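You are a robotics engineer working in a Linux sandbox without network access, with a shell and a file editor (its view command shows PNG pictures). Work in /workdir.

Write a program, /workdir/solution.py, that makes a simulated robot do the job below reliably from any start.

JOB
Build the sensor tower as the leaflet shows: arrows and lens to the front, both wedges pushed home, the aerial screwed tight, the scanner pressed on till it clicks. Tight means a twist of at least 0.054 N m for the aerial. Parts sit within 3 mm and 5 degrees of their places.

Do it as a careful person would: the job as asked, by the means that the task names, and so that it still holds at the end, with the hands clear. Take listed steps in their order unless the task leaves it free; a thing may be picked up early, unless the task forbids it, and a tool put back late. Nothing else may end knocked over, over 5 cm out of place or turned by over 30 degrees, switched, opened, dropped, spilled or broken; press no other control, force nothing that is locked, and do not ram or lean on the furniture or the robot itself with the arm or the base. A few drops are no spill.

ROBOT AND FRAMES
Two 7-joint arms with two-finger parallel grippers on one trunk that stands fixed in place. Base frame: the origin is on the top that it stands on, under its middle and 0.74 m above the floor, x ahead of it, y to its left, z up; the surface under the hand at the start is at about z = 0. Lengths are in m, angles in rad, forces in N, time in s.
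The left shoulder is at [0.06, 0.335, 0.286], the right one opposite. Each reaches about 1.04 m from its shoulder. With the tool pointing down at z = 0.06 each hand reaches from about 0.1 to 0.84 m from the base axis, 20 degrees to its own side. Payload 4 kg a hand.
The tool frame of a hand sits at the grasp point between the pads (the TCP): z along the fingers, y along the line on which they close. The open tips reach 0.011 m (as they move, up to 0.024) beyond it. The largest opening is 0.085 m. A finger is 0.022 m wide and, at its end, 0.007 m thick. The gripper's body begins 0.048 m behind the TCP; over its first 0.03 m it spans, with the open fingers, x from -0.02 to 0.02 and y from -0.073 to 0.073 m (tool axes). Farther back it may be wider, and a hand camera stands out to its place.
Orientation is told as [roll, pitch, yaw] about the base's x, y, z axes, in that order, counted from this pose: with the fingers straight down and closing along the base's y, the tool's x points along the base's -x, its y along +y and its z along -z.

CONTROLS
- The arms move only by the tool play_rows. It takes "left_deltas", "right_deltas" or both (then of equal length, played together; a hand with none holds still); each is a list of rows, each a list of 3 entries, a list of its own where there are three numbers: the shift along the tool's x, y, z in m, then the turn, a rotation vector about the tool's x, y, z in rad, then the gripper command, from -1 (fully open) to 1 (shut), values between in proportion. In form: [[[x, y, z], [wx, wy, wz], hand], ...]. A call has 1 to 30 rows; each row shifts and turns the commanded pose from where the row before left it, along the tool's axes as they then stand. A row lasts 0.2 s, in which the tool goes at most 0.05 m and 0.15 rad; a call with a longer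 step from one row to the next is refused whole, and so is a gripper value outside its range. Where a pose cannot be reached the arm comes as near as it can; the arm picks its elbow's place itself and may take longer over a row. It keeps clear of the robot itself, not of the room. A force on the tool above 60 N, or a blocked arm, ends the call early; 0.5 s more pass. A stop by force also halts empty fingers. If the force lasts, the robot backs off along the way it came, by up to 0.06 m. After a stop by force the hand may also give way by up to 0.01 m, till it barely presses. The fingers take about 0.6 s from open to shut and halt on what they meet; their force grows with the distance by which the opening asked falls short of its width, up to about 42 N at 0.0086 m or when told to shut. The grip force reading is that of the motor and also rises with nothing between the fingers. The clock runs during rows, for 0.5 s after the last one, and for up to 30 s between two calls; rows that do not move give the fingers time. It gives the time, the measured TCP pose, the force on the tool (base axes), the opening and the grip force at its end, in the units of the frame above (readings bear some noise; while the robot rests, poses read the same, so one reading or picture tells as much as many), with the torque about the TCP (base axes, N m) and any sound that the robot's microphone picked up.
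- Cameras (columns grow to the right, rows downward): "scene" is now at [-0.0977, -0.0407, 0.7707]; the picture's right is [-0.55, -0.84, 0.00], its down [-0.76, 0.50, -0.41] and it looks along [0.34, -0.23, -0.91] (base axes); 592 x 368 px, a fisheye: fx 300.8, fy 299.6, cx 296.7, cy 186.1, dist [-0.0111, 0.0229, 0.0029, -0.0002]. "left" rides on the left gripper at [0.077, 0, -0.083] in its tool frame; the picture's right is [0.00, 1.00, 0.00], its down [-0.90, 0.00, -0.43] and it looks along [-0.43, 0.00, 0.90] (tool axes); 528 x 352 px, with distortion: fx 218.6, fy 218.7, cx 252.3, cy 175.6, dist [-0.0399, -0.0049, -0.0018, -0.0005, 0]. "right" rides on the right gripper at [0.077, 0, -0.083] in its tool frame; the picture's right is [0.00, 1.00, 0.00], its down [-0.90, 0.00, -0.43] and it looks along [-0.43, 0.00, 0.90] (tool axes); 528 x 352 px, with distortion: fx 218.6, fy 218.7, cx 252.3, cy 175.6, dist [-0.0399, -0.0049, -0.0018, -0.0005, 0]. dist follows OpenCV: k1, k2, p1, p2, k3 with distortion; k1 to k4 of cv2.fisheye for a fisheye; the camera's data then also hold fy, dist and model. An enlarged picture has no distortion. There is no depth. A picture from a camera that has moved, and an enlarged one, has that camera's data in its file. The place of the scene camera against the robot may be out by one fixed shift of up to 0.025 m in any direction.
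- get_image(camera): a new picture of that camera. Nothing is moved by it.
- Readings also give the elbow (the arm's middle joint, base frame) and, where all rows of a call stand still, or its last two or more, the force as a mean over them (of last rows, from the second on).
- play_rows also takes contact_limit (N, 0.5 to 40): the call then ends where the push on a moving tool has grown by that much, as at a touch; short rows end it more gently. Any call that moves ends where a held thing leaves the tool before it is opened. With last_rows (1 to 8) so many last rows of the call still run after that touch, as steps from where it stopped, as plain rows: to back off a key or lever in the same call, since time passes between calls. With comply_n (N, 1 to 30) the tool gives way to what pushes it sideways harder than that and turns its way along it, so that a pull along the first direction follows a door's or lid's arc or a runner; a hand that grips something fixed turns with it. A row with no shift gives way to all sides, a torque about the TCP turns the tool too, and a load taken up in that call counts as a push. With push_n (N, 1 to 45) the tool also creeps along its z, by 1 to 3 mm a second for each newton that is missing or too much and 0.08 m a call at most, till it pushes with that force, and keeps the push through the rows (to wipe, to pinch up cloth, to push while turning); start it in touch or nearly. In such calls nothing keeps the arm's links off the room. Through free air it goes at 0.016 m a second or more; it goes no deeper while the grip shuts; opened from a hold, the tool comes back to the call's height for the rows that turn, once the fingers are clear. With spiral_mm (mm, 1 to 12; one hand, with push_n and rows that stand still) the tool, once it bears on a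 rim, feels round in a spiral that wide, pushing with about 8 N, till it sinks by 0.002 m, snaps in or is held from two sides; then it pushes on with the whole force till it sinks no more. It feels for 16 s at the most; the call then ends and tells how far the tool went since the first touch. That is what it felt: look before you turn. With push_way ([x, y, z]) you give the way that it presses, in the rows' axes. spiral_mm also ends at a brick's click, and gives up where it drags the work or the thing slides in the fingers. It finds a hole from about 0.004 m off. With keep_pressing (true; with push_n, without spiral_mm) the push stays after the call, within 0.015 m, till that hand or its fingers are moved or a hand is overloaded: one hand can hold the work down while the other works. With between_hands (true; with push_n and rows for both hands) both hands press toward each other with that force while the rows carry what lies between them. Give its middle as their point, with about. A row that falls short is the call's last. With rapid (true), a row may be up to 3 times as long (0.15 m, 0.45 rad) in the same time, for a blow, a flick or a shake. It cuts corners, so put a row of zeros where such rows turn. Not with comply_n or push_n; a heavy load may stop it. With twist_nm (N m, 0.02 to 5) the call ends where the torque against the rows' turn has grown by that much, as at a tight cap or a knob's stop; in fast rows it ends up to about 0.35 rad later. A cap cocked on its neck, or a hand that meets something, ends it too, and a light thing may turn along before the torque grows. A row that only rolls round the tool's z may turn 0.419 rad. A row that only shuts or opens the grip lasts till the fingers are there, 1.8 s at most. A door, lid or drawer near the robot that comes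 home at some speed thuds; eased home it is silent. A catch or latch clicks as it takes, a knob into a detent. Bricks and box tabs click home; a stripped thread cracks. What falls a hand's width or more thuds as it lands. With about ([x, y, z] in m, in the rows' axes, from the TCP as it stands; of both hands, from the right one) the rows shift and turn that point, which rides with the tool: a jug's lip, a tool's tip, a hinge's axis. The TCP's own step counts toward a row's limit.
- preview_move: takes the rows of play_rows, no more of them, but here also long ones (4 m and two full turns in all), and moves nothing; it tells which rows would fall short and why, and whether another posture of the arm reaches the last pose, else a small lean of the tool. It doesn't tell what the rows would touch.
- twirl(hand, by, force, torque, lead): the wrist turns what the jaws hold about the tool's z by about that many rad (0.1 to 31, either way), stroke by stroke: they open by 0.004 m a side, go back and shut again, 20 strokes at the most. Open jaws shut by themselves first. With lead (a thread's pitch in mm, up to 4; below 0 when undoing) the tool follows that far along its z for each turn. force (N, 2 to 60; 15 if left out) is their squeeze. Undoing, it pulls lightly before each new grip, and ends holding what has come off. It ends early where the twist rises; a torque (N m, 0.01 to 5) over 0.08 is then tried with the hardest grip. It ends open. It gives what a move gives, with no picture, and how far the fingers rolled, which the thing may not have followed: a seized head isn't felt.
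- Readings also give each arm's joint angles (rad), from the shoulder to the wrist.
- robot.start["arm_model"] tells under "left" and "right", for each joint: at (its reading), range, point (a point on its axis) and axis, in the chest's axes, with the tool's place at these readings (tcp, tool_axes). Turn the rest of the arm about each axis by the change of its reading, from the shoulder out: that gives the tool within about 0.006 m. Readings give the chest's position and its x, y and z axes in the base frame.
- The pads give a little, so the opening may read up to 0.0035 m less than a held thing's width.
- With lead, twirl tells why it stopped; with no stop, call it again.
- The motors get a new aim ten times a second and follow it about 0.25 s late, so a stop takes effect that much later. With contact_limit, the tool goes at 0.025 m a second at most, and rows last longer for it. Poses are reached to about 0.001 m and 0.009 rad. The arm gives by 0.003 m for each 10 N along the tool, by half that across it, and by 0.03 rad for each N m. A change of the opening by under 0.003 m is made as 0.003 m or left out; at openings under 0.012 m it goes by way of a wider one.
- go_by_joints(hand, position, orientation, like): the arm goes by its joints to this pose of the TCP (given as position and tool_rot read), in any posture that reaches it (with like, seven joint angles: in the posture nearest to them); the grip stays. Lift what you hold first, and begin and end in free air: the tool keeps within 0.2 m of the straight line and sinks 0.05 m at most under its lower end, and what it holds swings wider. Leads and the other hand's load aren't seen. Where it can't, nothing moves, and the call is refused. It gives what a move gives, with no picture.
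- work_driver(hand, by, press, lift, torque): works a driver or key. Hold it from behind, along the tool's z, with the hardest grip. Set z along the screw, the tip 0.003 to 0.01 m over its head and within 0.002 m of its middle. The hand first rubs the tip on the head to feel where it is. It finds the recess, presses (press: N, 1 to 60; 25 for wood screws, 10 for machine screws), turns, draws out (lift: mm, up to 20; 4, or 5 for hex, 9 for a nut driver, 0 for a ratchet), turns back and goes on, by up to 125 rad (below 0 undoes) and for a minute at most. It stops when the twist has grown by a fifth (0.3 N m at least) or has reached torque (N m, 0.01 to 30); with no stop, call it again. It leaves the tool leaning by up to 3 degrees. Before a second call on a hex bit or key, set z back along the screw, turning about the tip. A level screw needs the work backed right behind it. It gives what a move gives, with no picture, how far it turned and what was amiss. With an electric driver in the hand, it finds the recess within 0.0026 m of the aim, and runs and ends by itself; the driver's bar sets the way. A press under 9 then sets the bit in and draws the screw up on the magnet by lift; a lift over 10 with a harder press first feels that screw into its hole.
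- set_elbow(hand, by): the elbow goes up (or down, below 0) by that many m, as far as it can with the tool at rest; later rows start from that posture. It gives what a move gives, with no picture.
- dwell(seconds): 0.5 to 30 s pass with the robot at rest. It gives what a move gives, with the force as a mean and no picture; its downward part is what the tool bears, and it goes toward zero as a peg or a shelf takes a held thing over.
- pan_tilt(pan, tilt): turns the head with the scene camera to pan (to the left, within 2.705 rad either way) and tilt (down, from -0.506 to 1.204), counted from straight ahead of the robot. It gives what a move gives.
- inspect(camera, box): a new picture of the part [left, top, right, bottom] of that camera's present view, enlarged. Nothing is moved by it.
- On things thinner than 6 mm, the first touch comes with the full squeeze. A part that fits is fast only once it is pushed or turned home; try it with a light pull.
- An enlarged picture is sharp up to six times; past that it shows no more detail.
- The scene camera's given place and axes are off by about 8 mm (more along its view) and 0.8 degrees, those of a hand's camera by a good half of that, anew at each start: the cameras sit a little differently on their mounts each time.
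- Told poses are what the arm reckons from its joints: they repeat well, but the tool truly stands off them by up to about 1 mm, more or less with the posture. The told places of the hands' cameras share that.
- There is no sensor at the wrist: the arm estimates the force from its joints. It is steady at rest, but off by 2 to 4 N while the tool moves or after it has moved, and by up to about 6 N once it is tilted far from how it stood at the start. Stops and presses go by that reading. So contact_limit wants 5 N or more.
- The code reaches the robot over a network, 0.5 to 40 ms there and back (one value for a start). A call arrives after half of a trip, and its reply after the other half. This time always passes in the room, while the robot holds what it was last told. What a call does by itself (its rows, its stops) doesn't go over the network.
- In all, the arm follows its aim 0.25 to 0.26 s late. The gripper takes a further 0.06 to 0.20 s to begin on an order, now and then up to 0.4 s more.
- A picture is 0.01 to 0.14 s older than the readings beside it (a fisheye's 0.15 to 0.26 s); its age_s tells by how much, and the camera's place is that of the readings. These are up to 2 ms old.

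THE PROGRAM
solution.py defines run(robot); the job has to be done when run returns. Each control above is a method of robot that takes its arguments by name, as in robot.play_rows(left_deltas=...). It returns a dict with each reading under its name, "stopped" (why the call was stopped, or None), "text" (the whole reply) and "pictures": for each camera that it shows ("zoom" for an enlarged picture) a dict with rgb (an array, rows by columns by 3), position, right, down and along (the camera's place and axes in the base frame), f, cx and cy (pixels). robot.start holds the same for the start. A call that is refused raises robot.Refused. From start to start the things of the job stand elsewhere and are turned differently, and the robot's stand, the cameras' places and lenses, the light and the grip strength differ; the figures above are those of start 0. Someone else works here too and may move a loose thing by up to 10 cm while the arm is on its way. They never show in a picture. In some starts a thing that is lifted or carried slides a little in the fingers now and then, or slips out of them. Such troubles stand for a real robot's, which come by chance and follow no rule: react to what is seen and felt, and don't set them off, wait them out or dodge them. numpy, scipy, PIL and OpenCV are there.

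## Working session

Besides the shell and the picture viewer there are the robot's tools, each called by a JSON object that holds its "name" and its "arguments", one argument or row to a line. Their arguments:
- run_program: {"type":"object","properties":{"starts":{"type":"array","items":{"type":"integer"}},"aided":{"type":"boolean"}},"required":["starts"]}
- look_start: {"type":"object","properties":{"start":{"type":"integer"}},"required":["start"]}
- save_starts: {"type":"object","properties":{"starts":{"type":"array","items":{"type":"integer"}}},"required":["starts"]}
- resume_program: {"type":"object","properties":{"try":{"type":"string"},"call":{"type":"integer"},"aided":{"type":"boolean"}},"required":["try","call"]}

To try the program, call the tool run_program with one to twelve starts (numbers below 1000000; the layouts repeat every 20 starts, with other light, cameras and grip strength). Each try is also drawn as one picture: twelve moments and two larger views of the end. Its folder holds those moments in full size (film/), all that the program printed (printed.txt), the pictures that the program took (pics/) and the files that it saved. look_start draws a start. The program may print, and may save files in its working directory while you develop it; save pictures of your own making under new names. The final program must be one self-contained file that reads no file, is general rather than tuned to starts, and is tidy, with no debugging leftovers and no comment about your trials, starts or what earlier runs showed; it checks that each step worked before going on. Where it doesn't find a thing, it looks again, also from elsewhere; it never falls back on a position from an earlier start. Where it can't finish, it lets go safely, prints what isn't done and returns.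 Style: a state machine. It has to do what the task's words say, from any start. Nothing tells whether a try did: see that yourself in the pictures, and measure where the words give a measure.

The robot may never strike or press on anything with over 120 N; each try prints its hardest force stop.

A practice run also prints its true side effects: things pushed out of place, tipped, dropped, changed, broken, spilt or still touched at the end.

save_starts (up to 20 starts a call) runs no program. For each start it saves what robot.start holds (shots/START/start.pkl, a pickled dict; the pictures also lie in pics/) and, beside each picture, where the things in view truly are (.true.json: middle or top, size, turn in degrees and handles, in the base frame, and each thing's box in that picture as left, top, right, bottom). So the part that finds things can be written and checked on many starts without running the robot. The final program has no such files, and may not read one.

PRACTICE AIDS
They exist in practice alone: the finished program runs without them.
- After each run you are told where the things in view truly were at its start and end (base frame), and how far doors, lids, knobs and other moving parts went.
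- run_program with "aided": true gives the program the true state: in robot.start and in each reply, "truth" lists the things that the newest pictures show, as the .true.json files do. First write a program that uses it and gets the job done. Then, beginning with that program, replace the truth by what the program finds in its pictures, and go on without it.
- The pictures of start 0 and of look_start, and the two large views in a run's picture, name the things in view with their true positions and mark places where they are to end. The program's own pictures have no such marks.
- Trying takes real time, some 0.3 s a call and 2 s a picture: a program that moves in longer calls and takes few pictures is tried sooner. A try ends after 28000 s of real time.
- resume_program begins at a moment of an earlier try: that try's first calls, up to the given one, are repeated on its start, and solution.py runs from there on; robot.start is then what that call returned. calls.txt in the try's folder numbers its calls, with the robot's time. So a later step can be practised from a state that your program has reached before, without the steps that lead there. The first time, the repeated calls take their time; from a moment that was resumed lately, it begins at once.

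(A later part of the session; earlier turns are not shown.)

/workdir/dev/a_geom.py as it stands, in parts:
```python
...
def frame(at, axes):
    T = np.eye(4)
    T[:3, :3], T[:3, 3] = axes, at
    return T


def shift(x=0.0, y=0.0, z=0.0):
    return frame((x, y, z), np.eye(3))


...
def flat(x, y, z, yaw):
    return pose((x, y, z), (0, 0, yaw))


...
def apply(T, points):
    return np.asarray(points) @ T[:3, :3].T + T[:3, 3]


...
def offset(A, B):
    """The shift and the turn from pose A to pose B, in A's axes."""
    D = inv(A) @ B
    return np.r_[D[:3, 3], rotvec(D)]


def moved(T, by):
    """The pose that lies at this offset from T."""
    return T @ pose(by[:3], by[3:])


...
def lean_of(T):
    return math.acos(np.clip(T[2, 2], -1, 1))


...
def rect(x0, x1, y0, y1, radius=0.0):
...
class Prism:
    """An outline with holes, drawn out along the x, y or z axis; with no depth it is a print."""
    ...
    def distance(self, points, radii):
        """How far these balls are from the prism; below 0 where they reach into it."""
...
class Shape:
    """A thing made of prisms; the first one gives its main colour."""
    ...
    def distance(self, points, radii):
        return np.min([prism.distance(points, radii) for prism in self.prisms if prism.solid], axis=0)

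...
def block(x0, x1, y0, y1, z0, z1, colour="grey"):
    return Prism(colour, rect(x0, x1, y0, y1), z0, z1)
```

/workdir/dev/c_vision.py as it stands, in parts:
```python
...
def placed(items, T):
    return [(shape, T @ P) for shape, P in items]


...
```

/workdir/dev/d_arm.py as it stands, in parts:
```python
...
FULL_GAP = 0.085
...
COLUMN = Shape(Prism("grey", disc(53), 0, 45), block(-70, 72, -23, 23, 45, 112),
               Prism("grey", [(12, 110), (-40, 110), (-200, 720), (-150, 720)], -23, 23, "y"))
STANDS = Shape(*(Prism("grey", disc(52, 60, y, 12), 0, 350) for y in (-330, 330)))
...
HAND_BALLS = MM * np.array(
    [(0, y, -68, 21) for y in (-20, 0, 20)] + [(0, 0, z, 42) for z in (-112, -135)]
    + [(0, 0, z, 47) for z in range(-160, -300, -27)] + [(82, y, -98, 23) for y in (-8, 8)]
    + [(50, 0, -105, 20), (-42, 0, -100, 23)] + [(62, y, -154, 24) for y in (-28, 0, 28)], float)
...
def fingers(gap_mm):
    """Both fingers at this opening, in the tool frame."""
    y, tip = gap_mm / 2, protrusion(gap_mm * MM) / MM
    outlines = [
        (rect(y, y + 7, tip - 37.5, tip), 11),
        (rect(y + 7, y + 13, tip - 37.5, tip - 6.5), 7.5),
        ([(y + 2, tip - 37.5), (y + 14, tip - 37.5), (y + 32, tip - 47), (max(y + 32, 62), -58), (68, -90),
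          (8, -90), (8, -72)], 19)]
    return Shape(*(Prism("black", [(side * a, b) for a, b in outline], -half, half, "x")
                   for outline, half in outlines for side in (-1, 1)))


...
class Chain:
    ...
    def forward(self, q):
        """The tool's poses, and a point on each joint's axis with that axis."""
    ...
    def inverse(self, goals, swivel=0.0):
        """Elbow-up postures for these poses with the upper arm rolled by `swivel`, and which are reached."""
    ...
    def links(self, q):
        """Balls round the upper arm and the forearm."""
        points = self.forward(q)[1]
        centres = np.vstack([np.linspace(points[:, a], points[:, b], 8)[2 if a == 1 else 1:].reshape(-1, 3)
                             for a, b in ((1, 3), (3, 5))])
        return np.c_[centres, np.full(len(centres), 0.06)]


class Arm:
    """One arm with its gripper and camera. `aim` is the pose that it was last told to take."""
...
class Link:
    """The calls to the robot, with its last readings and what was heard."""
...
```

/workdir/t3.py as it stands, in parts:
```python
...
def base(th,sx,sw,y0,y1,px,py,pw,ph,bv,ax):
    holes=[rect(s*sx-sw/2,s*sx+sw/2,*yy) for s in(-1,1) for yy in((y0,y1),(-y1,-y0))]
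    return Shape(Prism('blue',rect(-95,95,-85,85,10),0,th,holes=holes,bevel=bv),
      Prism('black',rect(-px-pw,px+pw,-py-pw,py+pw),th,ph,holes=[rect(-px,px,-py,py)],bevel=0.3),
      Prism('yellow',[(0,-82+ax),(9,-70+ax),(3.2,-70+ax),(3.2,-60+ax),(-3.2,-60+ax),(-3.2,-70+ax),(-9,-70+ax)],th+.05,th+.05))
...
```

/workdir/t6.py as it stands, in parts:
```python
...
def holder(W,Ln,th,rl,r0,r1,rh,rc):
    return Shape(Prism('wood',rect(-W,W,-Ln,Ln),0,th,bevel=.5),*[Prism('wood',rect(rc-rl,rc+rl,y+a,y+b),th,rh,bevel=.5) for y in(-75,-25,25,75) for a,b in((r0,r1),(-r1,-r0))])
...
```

View /workdir/m.png

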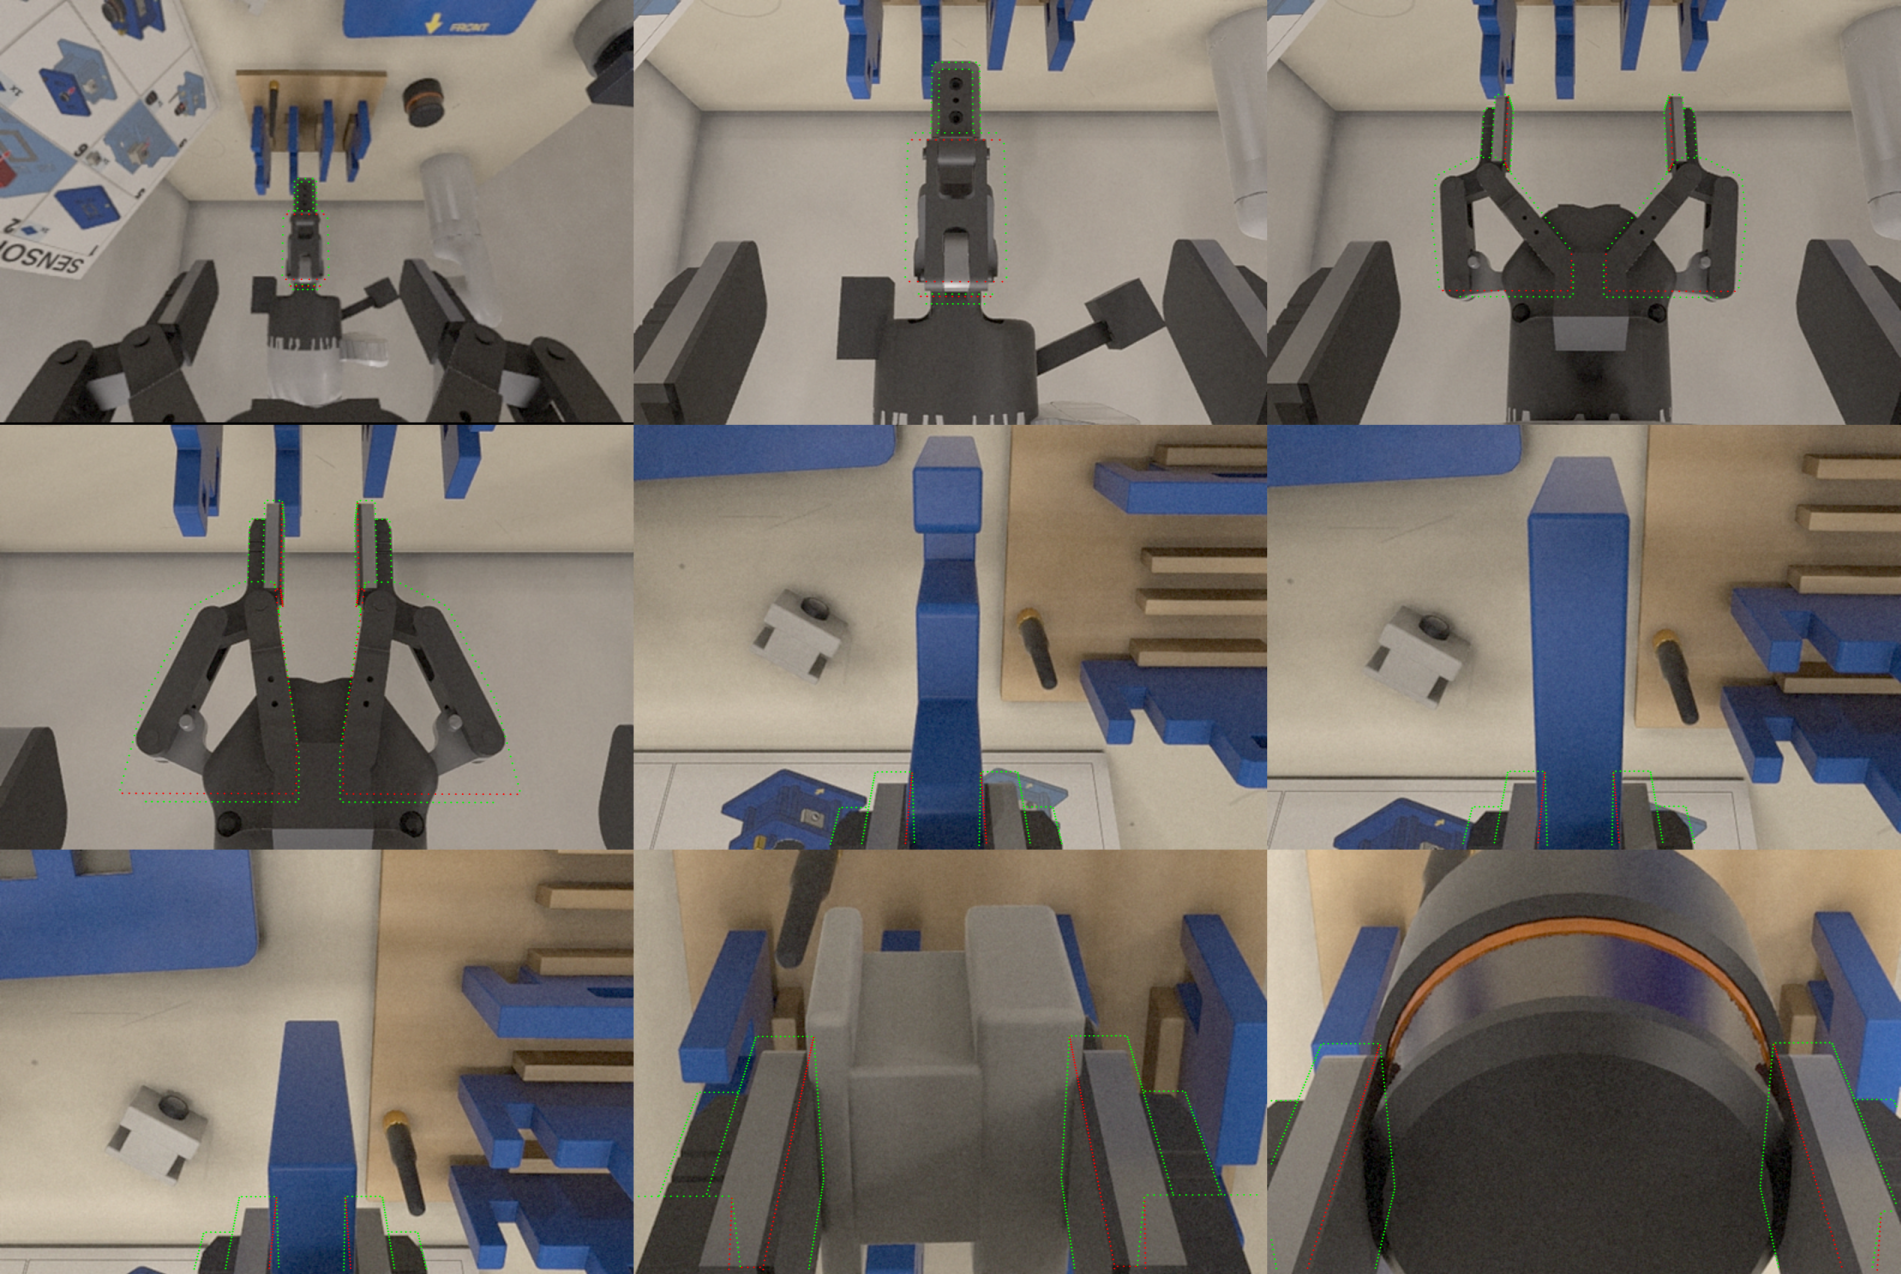

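```bash
cd /workdir && python3 - <<'E'
s=open('dev/d_arm.py').read()
old=s[s.index('    outlines = [\n        (rect(y, y + 7'):s.index('    return Shape(*(Prism("black", [(side')]
s=s.replace(old,'''    knuckle = [(y + 2, tip - 37.5), (y + 14, tip - 37.5), (y + 32, tip - 47), (max(y + 32, 62), -58), (68, -90),
               (8, -90), (8, -72)]
    outlines = [(rect(y, y + 7, tip - 37.5, tip), 11), (rect(y + 7, y + 13, tip - 37.5, tip - 6.5), 7.5),
                (knuckle, 19), (knuckle, 6)]
''')
open('dev/d_arm.py','w').write(s)
E
cat > dev/e_world.py <<'E'


# ---------------------------------------------------------------- the workplace and the planning

# The table top with the walls behind it and to its left, in the table's frame.
ROOM = Shape(block(-900, 500, -900, 700, -200, 0), block(400, 600, -900, 700, 0, 1500),
             block(-900, 600, 600, 800, 0, 1500))
HOVER = 0.07
Stop = collections.namedtuple("Stop", "T q swivel")
Plan = collections.namedtuple("Plan", "arm grip pick place goal")


class Trouble(Exception):
    """Something didn't go as planned."""


class Part:
    """A part of the kit. T is where it lies while it is loose; `spot` where it sits on the base once built in."""

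    def __init__(self, name, kind, seat, mates, berth):
        self.name, self.kind, self.shape = name, KINDS[kind], KINDS[kind].shape
        self.seat, self.mates, self.berth = seat, mates, berth
        self.T = self.spot = None


def balls_of(poses, local):
    """Balls, or bare points, carried along by each of these poses."""
    local = local if local.shape[1] == 4 else np.c_[local, np.zeros(len(local))]
    return np.vstack([np.c_[apply(T, local[:, :3]), local[:, 3]] for T in poses])


def clearance(balls, items):
    """The least distance, up to 0.03, between the balls and the items."""
    least = 0.03
    for shape, T in items:
        local, margin = apply(inv(T), balls[:, :3]), balls[:, 3:] + max(least, 0)
        near = np.all((local > shape.box[0] - margin) & (local < shape.box[1] + margin), axis=1)
        if near.any():
            least = min(least, shape.distance(local[near], balls[near, 3]).min())
    return least


def line(start, goal, step=0.008):
    whole = offset(start, goal)
    return [moved(start, whole * k) for k in np.linspace(0, 1, 2 + int(np.linalg.norm(whole[:3]) / step))]


class World:
    """What is known of the things on the table, and the moves that keep clear of them."""

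    def __init__(self, arms):
        self.arms = arms
        self.table = self.leaflet = self.holder = self.base = None
        self.parts = [Part(*step) for step in STEPS]

    def tower(self, names=None, skip=None):
        """The base and what is built in, in the base's frame."""
        named = [("base", BASE, HERE)] + [(p.name, p.shape, p.spot) for p in self.parts
                                          if p.spot is not None and p is not skip]
        return [(shape, T) for name, shape, T in named if names is None or name in names]

    def around(self, skip=None):
        """All things on the table but the tower and the part to skip."""
        things = [(COLUMN, HERE), (LEAFLET, self.leaflet), (HOLDER, self.holder)]
        things += [(p.shape, p.T) for p in self.parts if p is not skip and p.spot is None]
        return [(shape, T) for shape, T in things if T is not None]

    def things(self, skip=None):
        return self.around(skip) + (placed(self.tower(skip=skip), self.base) if self.base is not None else [])

    def on_table(self, spots):
        return np.all(np.abs(spots - self.table[:2, 3]) < (0.4, 0.6), axis=1)

    def hand_room(self, poses, gaps, skip=None, load=(), extra=()):
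        """The clearance of a hand with its load at these poses."""
        local = np.vstack([fingers(round(gap / MM)).wire for gap in gaps] + [apply(T, s.wire) for s, T in load])
        balls = np.vstack([balls_of(poses, local), balls_of(poses, HAND_BALLS)])
        return clearance(balls, [(ROOM, self.table), (STANDS, HERE), *self.things(skip), *extra])

    def arm_room(self, arm, q, parked=True):
        """The clearance of an arm in these postures from the room and from the other arm."""
        def body(chain, q):
            return np.vstack([chain.links(q), balls_of(chain.forward(q)[0], HAND_BALLS)])

        other = self.arms[arm is self.arms[0]]
        mine, theirs = body(arm.chain, q), body(other.chain, (other.PARKED if parked else other.q)[None])
        between = np.linalg.norm(mine[:, None, :3] - theirs[:, :3], axis=2) - mine[:, 3:] - theirs[:, 3]
        fixed = [(ROOM, self.table), (COLUMN, HERE), (LEAFLET, self.leaflet)]
        return min(between.min() - 0.02, clearance(arm.chain.links(q), fixed), clearance(mine, fixed[:1]) + 0.01)

    def stops(self, arm, chains):
        """For each chain of poses, a Stop at its first pose if the arm reaches all of them alike, else None."""
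        chains = np.array(chains)
        found = [None] * len(chains)
        for swivel in arm.SWIVELS:
            todo = [k for k, stop in enumerate(found) if stop is None]
            if todo:
                q, ok = arm.chain.inverse(chains[todo].reshape(-1, 4, 4), swivel)
                q, ok = q.reshape(len(todo), -1, 7), ok.reshape(len(todo), -1)
                for k, postures, reached in zip(todo, q, ok):
                    if reached.all() and np.ptp(postures, axis=0).max() < 1.2:
                        found[k] = Stop(chains[k, 0], postures[0], swivel)
        return found

    def posture(self, arm, T, swivel=0.0):
        for each in (swivel, *arm.SWIVELS):
            q, ok = arm.chain.inverse([T], each)
            if ok[0]:
                return q[0]
        return None

    def gate(self, part, goal):
        """The part's poses just before it goes in at this goal, and above the whole tower."""
        way = goal[:3, :3] @ part.kind.way
        near = shift(*-way * (part.kind.entries[0] + 5 * MM) + UP * (abs(way[2]) < 0.5) * MM) @ goal
        top = max(apply(T, shape.corners)[:, 2].max() for shape, T in self.tower(skip=part) if shape is not AERIAL)
        return near, shift(z=max(0.0, top + 0.018 - near[2, 3])) @ near

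    def transfers(self, part, active):
        """The workable ways to take the part from where it is to its seat, the best first."""
        kind, seat = part.kind, self.base @ part.seat
        near, over = self.gate(part, seat)
        rated = []
        for arm in self.arms:
            starts = kind.turns if kind.round else [HERE]
            picks = [part.T @ S @ grip.T for grip in kind.grips for S in starts]
            picks = self.stops(arm, [(T, T @ shift(z=-HOVER), shift(z=0.04) @ T) for T in picks])
            places = self.stops(arm, [[P @ S @ grip.T for P in (seat, near, over)]
                                      + [seat @ S @ grip.T @ shift(z=-HOVER)]
                                      for grip in kind.grips for S in kind.turns])
            for g, grip in enumerate(kind.grips):
                for pick, (S, place) in itertools.product(
                        picks[g * len(starts):][:len(starts)], zip(kind.turns, places[g * len(kind.turns):])):
                    if pick and place:
                        cost = (grip.cost + 0.3 * (arm is not active) + abs(pick.swivel) + abs(place.swivel)
                                + 0.05 * np.abs(pick.q - arm.q).max() + 0.15 * np.abs(place.q - pick.q).max()
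                                + sum(2 * max(0, 0.9 - stop.q[3]) for stop in (pick, place))
                                + 0.2 * abs(place.q[6]) * (part.shape is AERIAL))
                        rated.append((cost, Plan(arm, grip, pick, place, S)))
        rooms, best = {}, []

        def room(plan, stop, spare):
            if id(stop) not in rooms:
                gaps = [plan.grip.width, min(plan.grip.width + spare, FULL_GAP)]
                poses = line(stop.T, stop.T @ shift(z=-HOVER), 0.012)
                if stop is plan.place:
                    poses += line(stop.T, near @ plan.goal @ plan.grip.T, 0.012)
                rooms[id(stop)] = min(self.hand_room(poses, gaps, part), self.arm_room(plan.arm, stop.q[None]))
            return rooms[id(stop)]

        for cost, plan in sorted(rated, key=lambda pair: pair[0]):
            if best and cost > min(best)[0]:
                break
            if room(plan, plan.pick, PICK_SPARE) > MM and room(plan, plan.place, DROP_SPARE) > 0.3 * MM:
                tight = sum(max(0, 0.008 - rooms[id(stop)]) for stop in (plan.pick, plan.place))
                best.append((cost + 80 * tight, len(best), plan))
        return [plan for _, _, plan in sorted(best)]

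    def route(self, arm, goal, gap, part=None, load=()):
        """Postures that lead from the arm's own to `goal` in straight lines of the joints, or None."""
        rooms = {}

        def room(a, b):
            key = (*a, *b)
            if key not in rooms:
                q = np.linspace(a, b, 2 + int(np.abs(b - a) @ (0.7, 0.7, 0.4, 0.6, 0.3, 0.35, 0.12) / 0.02))
                rooms[key] = min(self.hand_room(arm.chain.forward(q)[0], [gap], part, load),
                                 self.arm_room(arm, q, parked=False) + 0.01)
            return rooms[key]

        def raised(q):
            T = arm.chain.forward(q[None])[0][0]
            above, ok = arm.chain.inverse([shift(z=z) @ T for z in (0.03, 0.07, 0.12, 0.2)], q[2])
            return [[]] + [[p] for p in above[ok] if np.abs(p - q).max() < 1.2]

        start = arm.q
        margins = [min(0.016, room(q, q) - 2 * MM) for q in (start, goal)]
        routes = []
        for (i, first), (j, last) in itertools.product(enumerate(raised(start)), enumerate(raised(goal))):
            middle = ((first or [start])[0] + (last or [goal])[0]) / 2
            bends = [(0, 0), (-0.15, 0), (-0.35, 0), (-0.35, 0.4), (-0.35, -0.4), (-0.7, 0)]
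            for k, (shoulder, elbow) in enumerate(bends):
                via = middle + (0, shoulder, 0, elbow, 0, -shoulder - elbow, 0)
                if k == 0 or np.all((via > arm.chain.limits[0] + 0.05) & (via < arm.chain.limits[1] - 0.05)):
                    routes.append((i + j + bool(i) + bool(j) + 2.5 * k, first, [via] * bool(k), last))
        for _, first, via, last in sorted(routes, key=lambda route: route[0]):
            path = [start, *first, *via, *last, goal]
            least = [0.016] * (len(path) - 1)
            least[0] = margins[0]
            least[-1] = min(least[-1], margins[1])
            if all(room(a, b) > margin for a, b, margin in zip(path, path[1:], least)):
                return path[1:]
        return None


PICK_SPARE, DROP_SPARE = 0.016, 0.008
E
cat > t9.py <<'E'
import pickle,json,time,sys
for f in ['hdr','a_geom','b_parts','c_vision','d_arm','e_world','dbg']: exec(open(f'dev/{f}.py').read())
def layout(s):
    th={}
    for c in ['scene','left','right']:
        for t in json.load(open(f'shots/{s}/pics/000_{c}.true.json'))['things']: th[(t['name'],tuple(t['centre']))]=t
    st=pickle.load(open(f'shots/{s}/start.pkl','rb'))
    class R: start=st
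    link=Link(R); arms=[Arm(link,h) for h in('left','right')]; w=World(arms)
    get=lambda n:[flat(*t['centre'][:2],0,t['yaw']*DEG) for k,t in th.items() if k[0]==n]
    w.base=get('tower base')[0]; w.holder=get('panel holder')[0]; w.leaflet=get('leaflet')[0]
    w.table=shift(w.leaflet[0,3]-.28,max(-.08,min(.1,w.leaflet[1,3]+.0)))
    wd=get('wedge')
    for p in w.parts:
        p.T=w.holder@p.berth if p.berth is not None else wd.pop() if 'wedge' in p.name else get({'roof':'roof plate','scanner':'laser scanner'}.get(p.name,p.name))[0]
    return link,arms,w
if __name__=='__main__':
  for s in (map(int,sys.argv[1:]) if sys.argv[1:] else range(20)):
    link,arms,w=layout(s); t=time.time(); out=[]
    def setq(a,q): link.reply[a.name+'_joint angles']=q
    def go(a,q,gap,part=None,load=()):
        r=w.route(a,q,gap,part,load); setq(a,q); return 'X' if r is None else str(len(r))
    out.append(''.join(go(a,a.PARKED,.085) for a in arms)); active=None
    for p in w.parts:
        pl=w.transfers(p,active)
        if not pl: out.append(p.name+' NONE'); p.spot=p.seat; continue
        pl=pl[0]; a=pl.arm; r=''
        if active and a is not active: r+='p'+go(active,a.PARKED,.03)
        active=a
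        r+=go(a,w.posture(a,pl.pick.T@shift(z=-HOVER),pl.pick.swivel),pl.grip.width+PICK_SPARE)
        setq(a,w.posture(a,shift(z=.04)@pl.pick.T,pl.pick.swivel))
        near,over=w.gate(p,w.base@p.seat)
        r+=go(a,w.posture(a,over@pl.goal@pl.grip.T,pl.place.swivel),pl.grip.width,p,[(p.shape,inv(pl.grip.T))])
        p.spot=p.seat; setq(a,w.posture(a,pl.place.T@shift(z=-HOVER),pl.place.swivel))
        ln=round(lean_of(pl.grip.T@DOWN)/DEG)
        out.append(f"{p.name[:2]}:{a.name[0].upper()}{'/%d'%ln if ln else ''}{'o' if abs(pl.grip.touch[0])>.02 else ''}{'s' if pl.pick.swivel or pl.place.swivel else ''}-{r}")
    print(s,'%.0fs'%(time.time()-t),' '.join(out))
E
python3 t9.py
```

```text
0 4s 11 gy:L-11 le:L-12 ri:L-12 re:L-12 fr:L-21 ca:L-22 ro:R-p112 le:R-11 ri:L-p111 ae:L-12 sc:R-p112
1 8s 11 gy:R-12 le:L-p112 ri:L-12 re:R-p1X2 front panel NONE ca:R-22 ro:R-22 le:R-12 ri:L-p111 ae:R-p112 sc:R-22
2 4s 11 gy:L-11 le:L-12 ri:L-12 re:L-12 fr:R-p112 ca:L-p112 ro:L-12 le:R-p112 ri:L-p111 ae:L-12 sc:L-22
3 4s 11 gy:L/12-11 le:L-12 ri:L-12 re:L-11 fr:R-p112 ca:L-p111 ro:L-12 le:L-12 ri:R-p111 ae:R-11 sc:R-22
4 4s 11 gy:L-11 le:L-12 ri:L-12 re:L-12 fr:L-22 ca:L-21 ro:L-12 le:L-12 right wedge NONE ae:L-11 sc:L-22
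5 5s 11 gy:R-11 le:L-p112 ri:L-12 re:R/12-p112 fr:R/12o-22 ca:R-11 ro:R-22 le:R-12 ri:L-p111 ae:L-12 sc:R-p112
6 4s 11 gy:L-11 le:L-11 ri:L-12 re:L-12 fr:R-p111 ca:R-22 ro:R-22 le:R-11 right wedge NONE ae:R-11 sc:R-22
7 4s 11 gy:L-11 le:L-12 ri:L-12 re:L-11 fr:L-12 ca:L-22 ro:L-12 le:R-p112 ri:R-11 ae:R-11 sc:R-12
8 4s 11 gy:L-12 le:L-12 ri:L-12 re:L-12 fr:R-p112 ca:R-22 ro:R-22 le:R-12 ri:L-p111 ae:L-12 sc:R-p112
9 11s 11 gy:R-11 le:L-p112 ri:L-12 re:L-11 fr:R/12o-p1X2 ca:L-p111 ro:L-12 le:R-p112 ri:L-p111 ae:L-12 sc:R-p112
10 5s 11 gy:L-11 le:L-12 ri:L-12 re:L-12 fr:R-p112 ca:R-12 ro:R-22 le:R-11 ri:L-p112 ae:L-12 sc:R-p112
11 4s 11 gy:L-11 le:L-12 ri:L-12 re:R-p112 fr:R-12 ca:R-22 ro:R-12 le:R-12 right wedge NONE ae:R-11 sc:R-22
12 9s 11 gy:L-11 le:L-12 ri:L-12 re:L-12 fr:R-p1X2 ca:L-p112 ro:L-12 le:R-p112 ri:L-p111 ae:L-11 sc:R-p112
13 4s 11 gy:R-11 le:L-p112 ri:L-12 re:L-12 fr:R-p112 ca:R-22 ro:R-12 le:R-12 ri:R-11 ae:R-11 sc:R-22
14 4s 11 gy:L-11 le:L-12 ri:L-12 re:L-12 fr:R-p112 ca:R-22 ro:R-22 le:R-12 ri:L-p111 ae:L-11 sc:R-p112
15 5s 11 gy:R-11 le:L-p112 ri:L-12 re:R-p111 fr:R-22 ca:R-22 ro:R-22 le:R-12 ri:L-p111 ae:L-12 sc:R-p112
16 8s 11 gy:R-11 le:L-p112 ri:L-12 re:R-p1X1 fr:R-11 ca:L-p211 ro:L-12 le:L-11 ri:L-11 ae:L-11 sc:R/12-p132
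17 4s 11 gy:R-11 le:L-p112 ri:L-12 re:L-12 fr:R-p112 ca:L-p111 ro:L-12 le:R-p112 ri:L-p111 ae:L-21 sc:L-22
18 11s 11 gy:L/12-11 le:L-12 ri:L-12 re:L-12 fr:R/12o-p1X2 ca:L-p112 ro:L-12 le:L-12 ri:R-p111 ae:L-p111 sc:R-p112
19 13s 11 gy:L-11 le:L-12 ri:L-12 re:R-p1X2 fr:R-22 camera NONE ro:R-22 le:L-p1X1 ri:L-11 ae:L-12 sc:R-p112
```

```bash
cd /workdir && cat > t10.py <<'E'
from t9 import *
import t9
def why(s,name):
    link,arms,w=layout(s)
    for a in arms: link.reply[a.name+'_joint angles']=a.PARKED
    for p in w.parts:
        if p.name==name: break
        p.spot=p.seat
    seat=w.base@p.seat; near,over=w.gate(p,seat)
    print('==',s,name,P6(p.T),P6(seat))
    for a in arms:
        for g in p.kind.grips:
            T=p.T@g.T
            pk=w.stops(a,[(T,T@shift(z=-HOVER),shift(z=.04)@T)])[0]
            pl=[x for x in w.stops(a,[[P@S@g.T for P in(seat,near,over)]+[seat@S@g.T@shift(z=-HOVER)] for S in p.kind.turns]) if x]
            def rm(st,sp): return '%.0f/%.0f'%(1e3*w.hand_room(line(st.T,st.T@shift(z=-HOVER)),[g.width,g.width+sp],p),1e3*w.arm_room(a,st.q[None]))
            if pk: print(a.name,g.touch[0],P6(g.T@DOWN)[3:],'pick',rm(pk,.016),'place',[rm(x,.008) for x in pl])
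why(1,'front panel'); why(4,'right wedge'); why(19,'camera')
E
python3 t10.py
```

```text
== 1 front panel [169.2 361.2  12.    0.    0.  -94. ] [ 207.   100.4   16.     0.     0.  -102. ]
left -0.024 [  0. -36.   0.] pick -37/-18 place ['-5/30']
left -0.024 [  0.  36. 180.] pick -37/-19 place ['-6/30']
right 0.0 [0. 0. 0.] pick -7/17 place ['12/30', '12/30']
right 0.024 [0. 0. 0.] pick -12/20 place ['-4/30', '-4/30']
right 0.024 [ 0. 12.  0.] pick -13/29 place ['-5/30', '-5/30']
right 0.024 [ 0. 24.  0.] pick -10/30 place ['-5/30']
right 0.024 [ 0. 36.  0.] pick -5/30 place []
right 0.024 [  0. -12. 180.] pick -13/29 place ['-4/30', '-4/30']
right 0.024 [  0. -24. 180.] pick -10/30 place ['-5/30']
right 0.024 [  0. -36. 180.] pick -5/30 place []
right -0.024 [ 0. 12.  0.] pick -11/20 place ['2/30', '2/30']
right -0.024 [ 0. 24.  0.] pick -13/30 place ['0/30', '0/30']
right -0.024 [ 0. 36.  0.] pick -13/30 place ['-1/30', '-1/30']
right -0.024 [  0. -12. 180.] pick -11/14 place ['2/30', '2/30']
right -0.024 [  0. -24. 180.] pick -13/30 place ['0/30', '0/30']
right -0.024 [  0. -36. 180.] pick -13/30 place ['-1/30', '-1/30']
== 4 right wedge [ 267. -348.    0.    0.    0.  -79.] [290.8 -56.2  97.8   0.    0.  -89. ]
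left 0.0165 [  0. -12.   0.] pick 5/30 place ['-0/30']
left 0.0165 [  0. -24.   0.] pick 3/30 place ['-2/30']
left 0.0165 [  0. -36.   0.] pick 2/30 place ['-3/30']
left 0.0165 [  0.  12. 180.] pick 5/30 place ['-0/30']
left 0.0165 [  0.  24. 180.] pick 3/30 place ['-2/30']
left 0.0165 [  0.  36. 180.] pick 2/30 place ['-3/30']
right 0.0165 [ 0. 24.  0.] pick 3/30 place ['-1/30']
right 0.0165 [ 0. 36.  0.] pick 2/30 place ['-2/30']
right 0.0165 [  0. -24. 180.] pick 3/30 place ['-1/30']
right 0.0165 [  0. -36. 180.] pick 2/30 place ['-2/30']
== 19 camera [ 111.  -23.    0.    0.    0. -112.] [221.9  71.4  55.5   0.    0.  -86. ]
left 0.0 [0. 0. 0.] pick -16/30 place ['6/30']
left 0.0 [ 0. 12.  0.] pick -15/30 place ['6/30']
left 0.0 [  0. -12.   0.] pick -16/30 place ['6/30']
left 0.0 [ 0. 24.  0.] pick -15/18 place ['0/30']
left 0.0 [ 0. 36.  0.] pick -10/-10 place ['-5/30']
left 0.0 [  0.   0. 180.] pick -16/30 place ['6/30']
left 0.0 [  0.  12. 180.] pick -16/30 place ['6/30']
left 0.0 [  0. -12. 180.] pick -14/30 place ['6/30']
left 0.0 [  0. -24. 180.] pick -14/30 place ['0/30']
left 0.0 [  0. -36. 180.] pick -10/30 place ['-5/30']
right 0.0 [0. 0. 0.] pick -16/30 place ['6/30']
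right 0.0 [ 0. 12.  0.] pick -15/30 place ['6/30']
right 0.0 [  0. -12.   0.] pick -16/30 place ['6/30']
right 0.0 [  0. -24.   0.] pick -11/30 place ['0/30']
right 0.0 [  0. -36.   0.] pick -6/30 place ['-5/30']
right 0.0 [  0.   0. 180.] pick -16/30 place ['6/30']
right 0.0 [  0.  12. 180.] pick -16/30 place ['6/30']
right 0.0 [  0. -12. 180.] pick -14/30 place ['6/30']
right 0.0 [  0.  24. 180.] pick -10/30 place ['0/30']
right 0.0 [  0.  36. 180.] pick -6/30 place ['-4/30']
```

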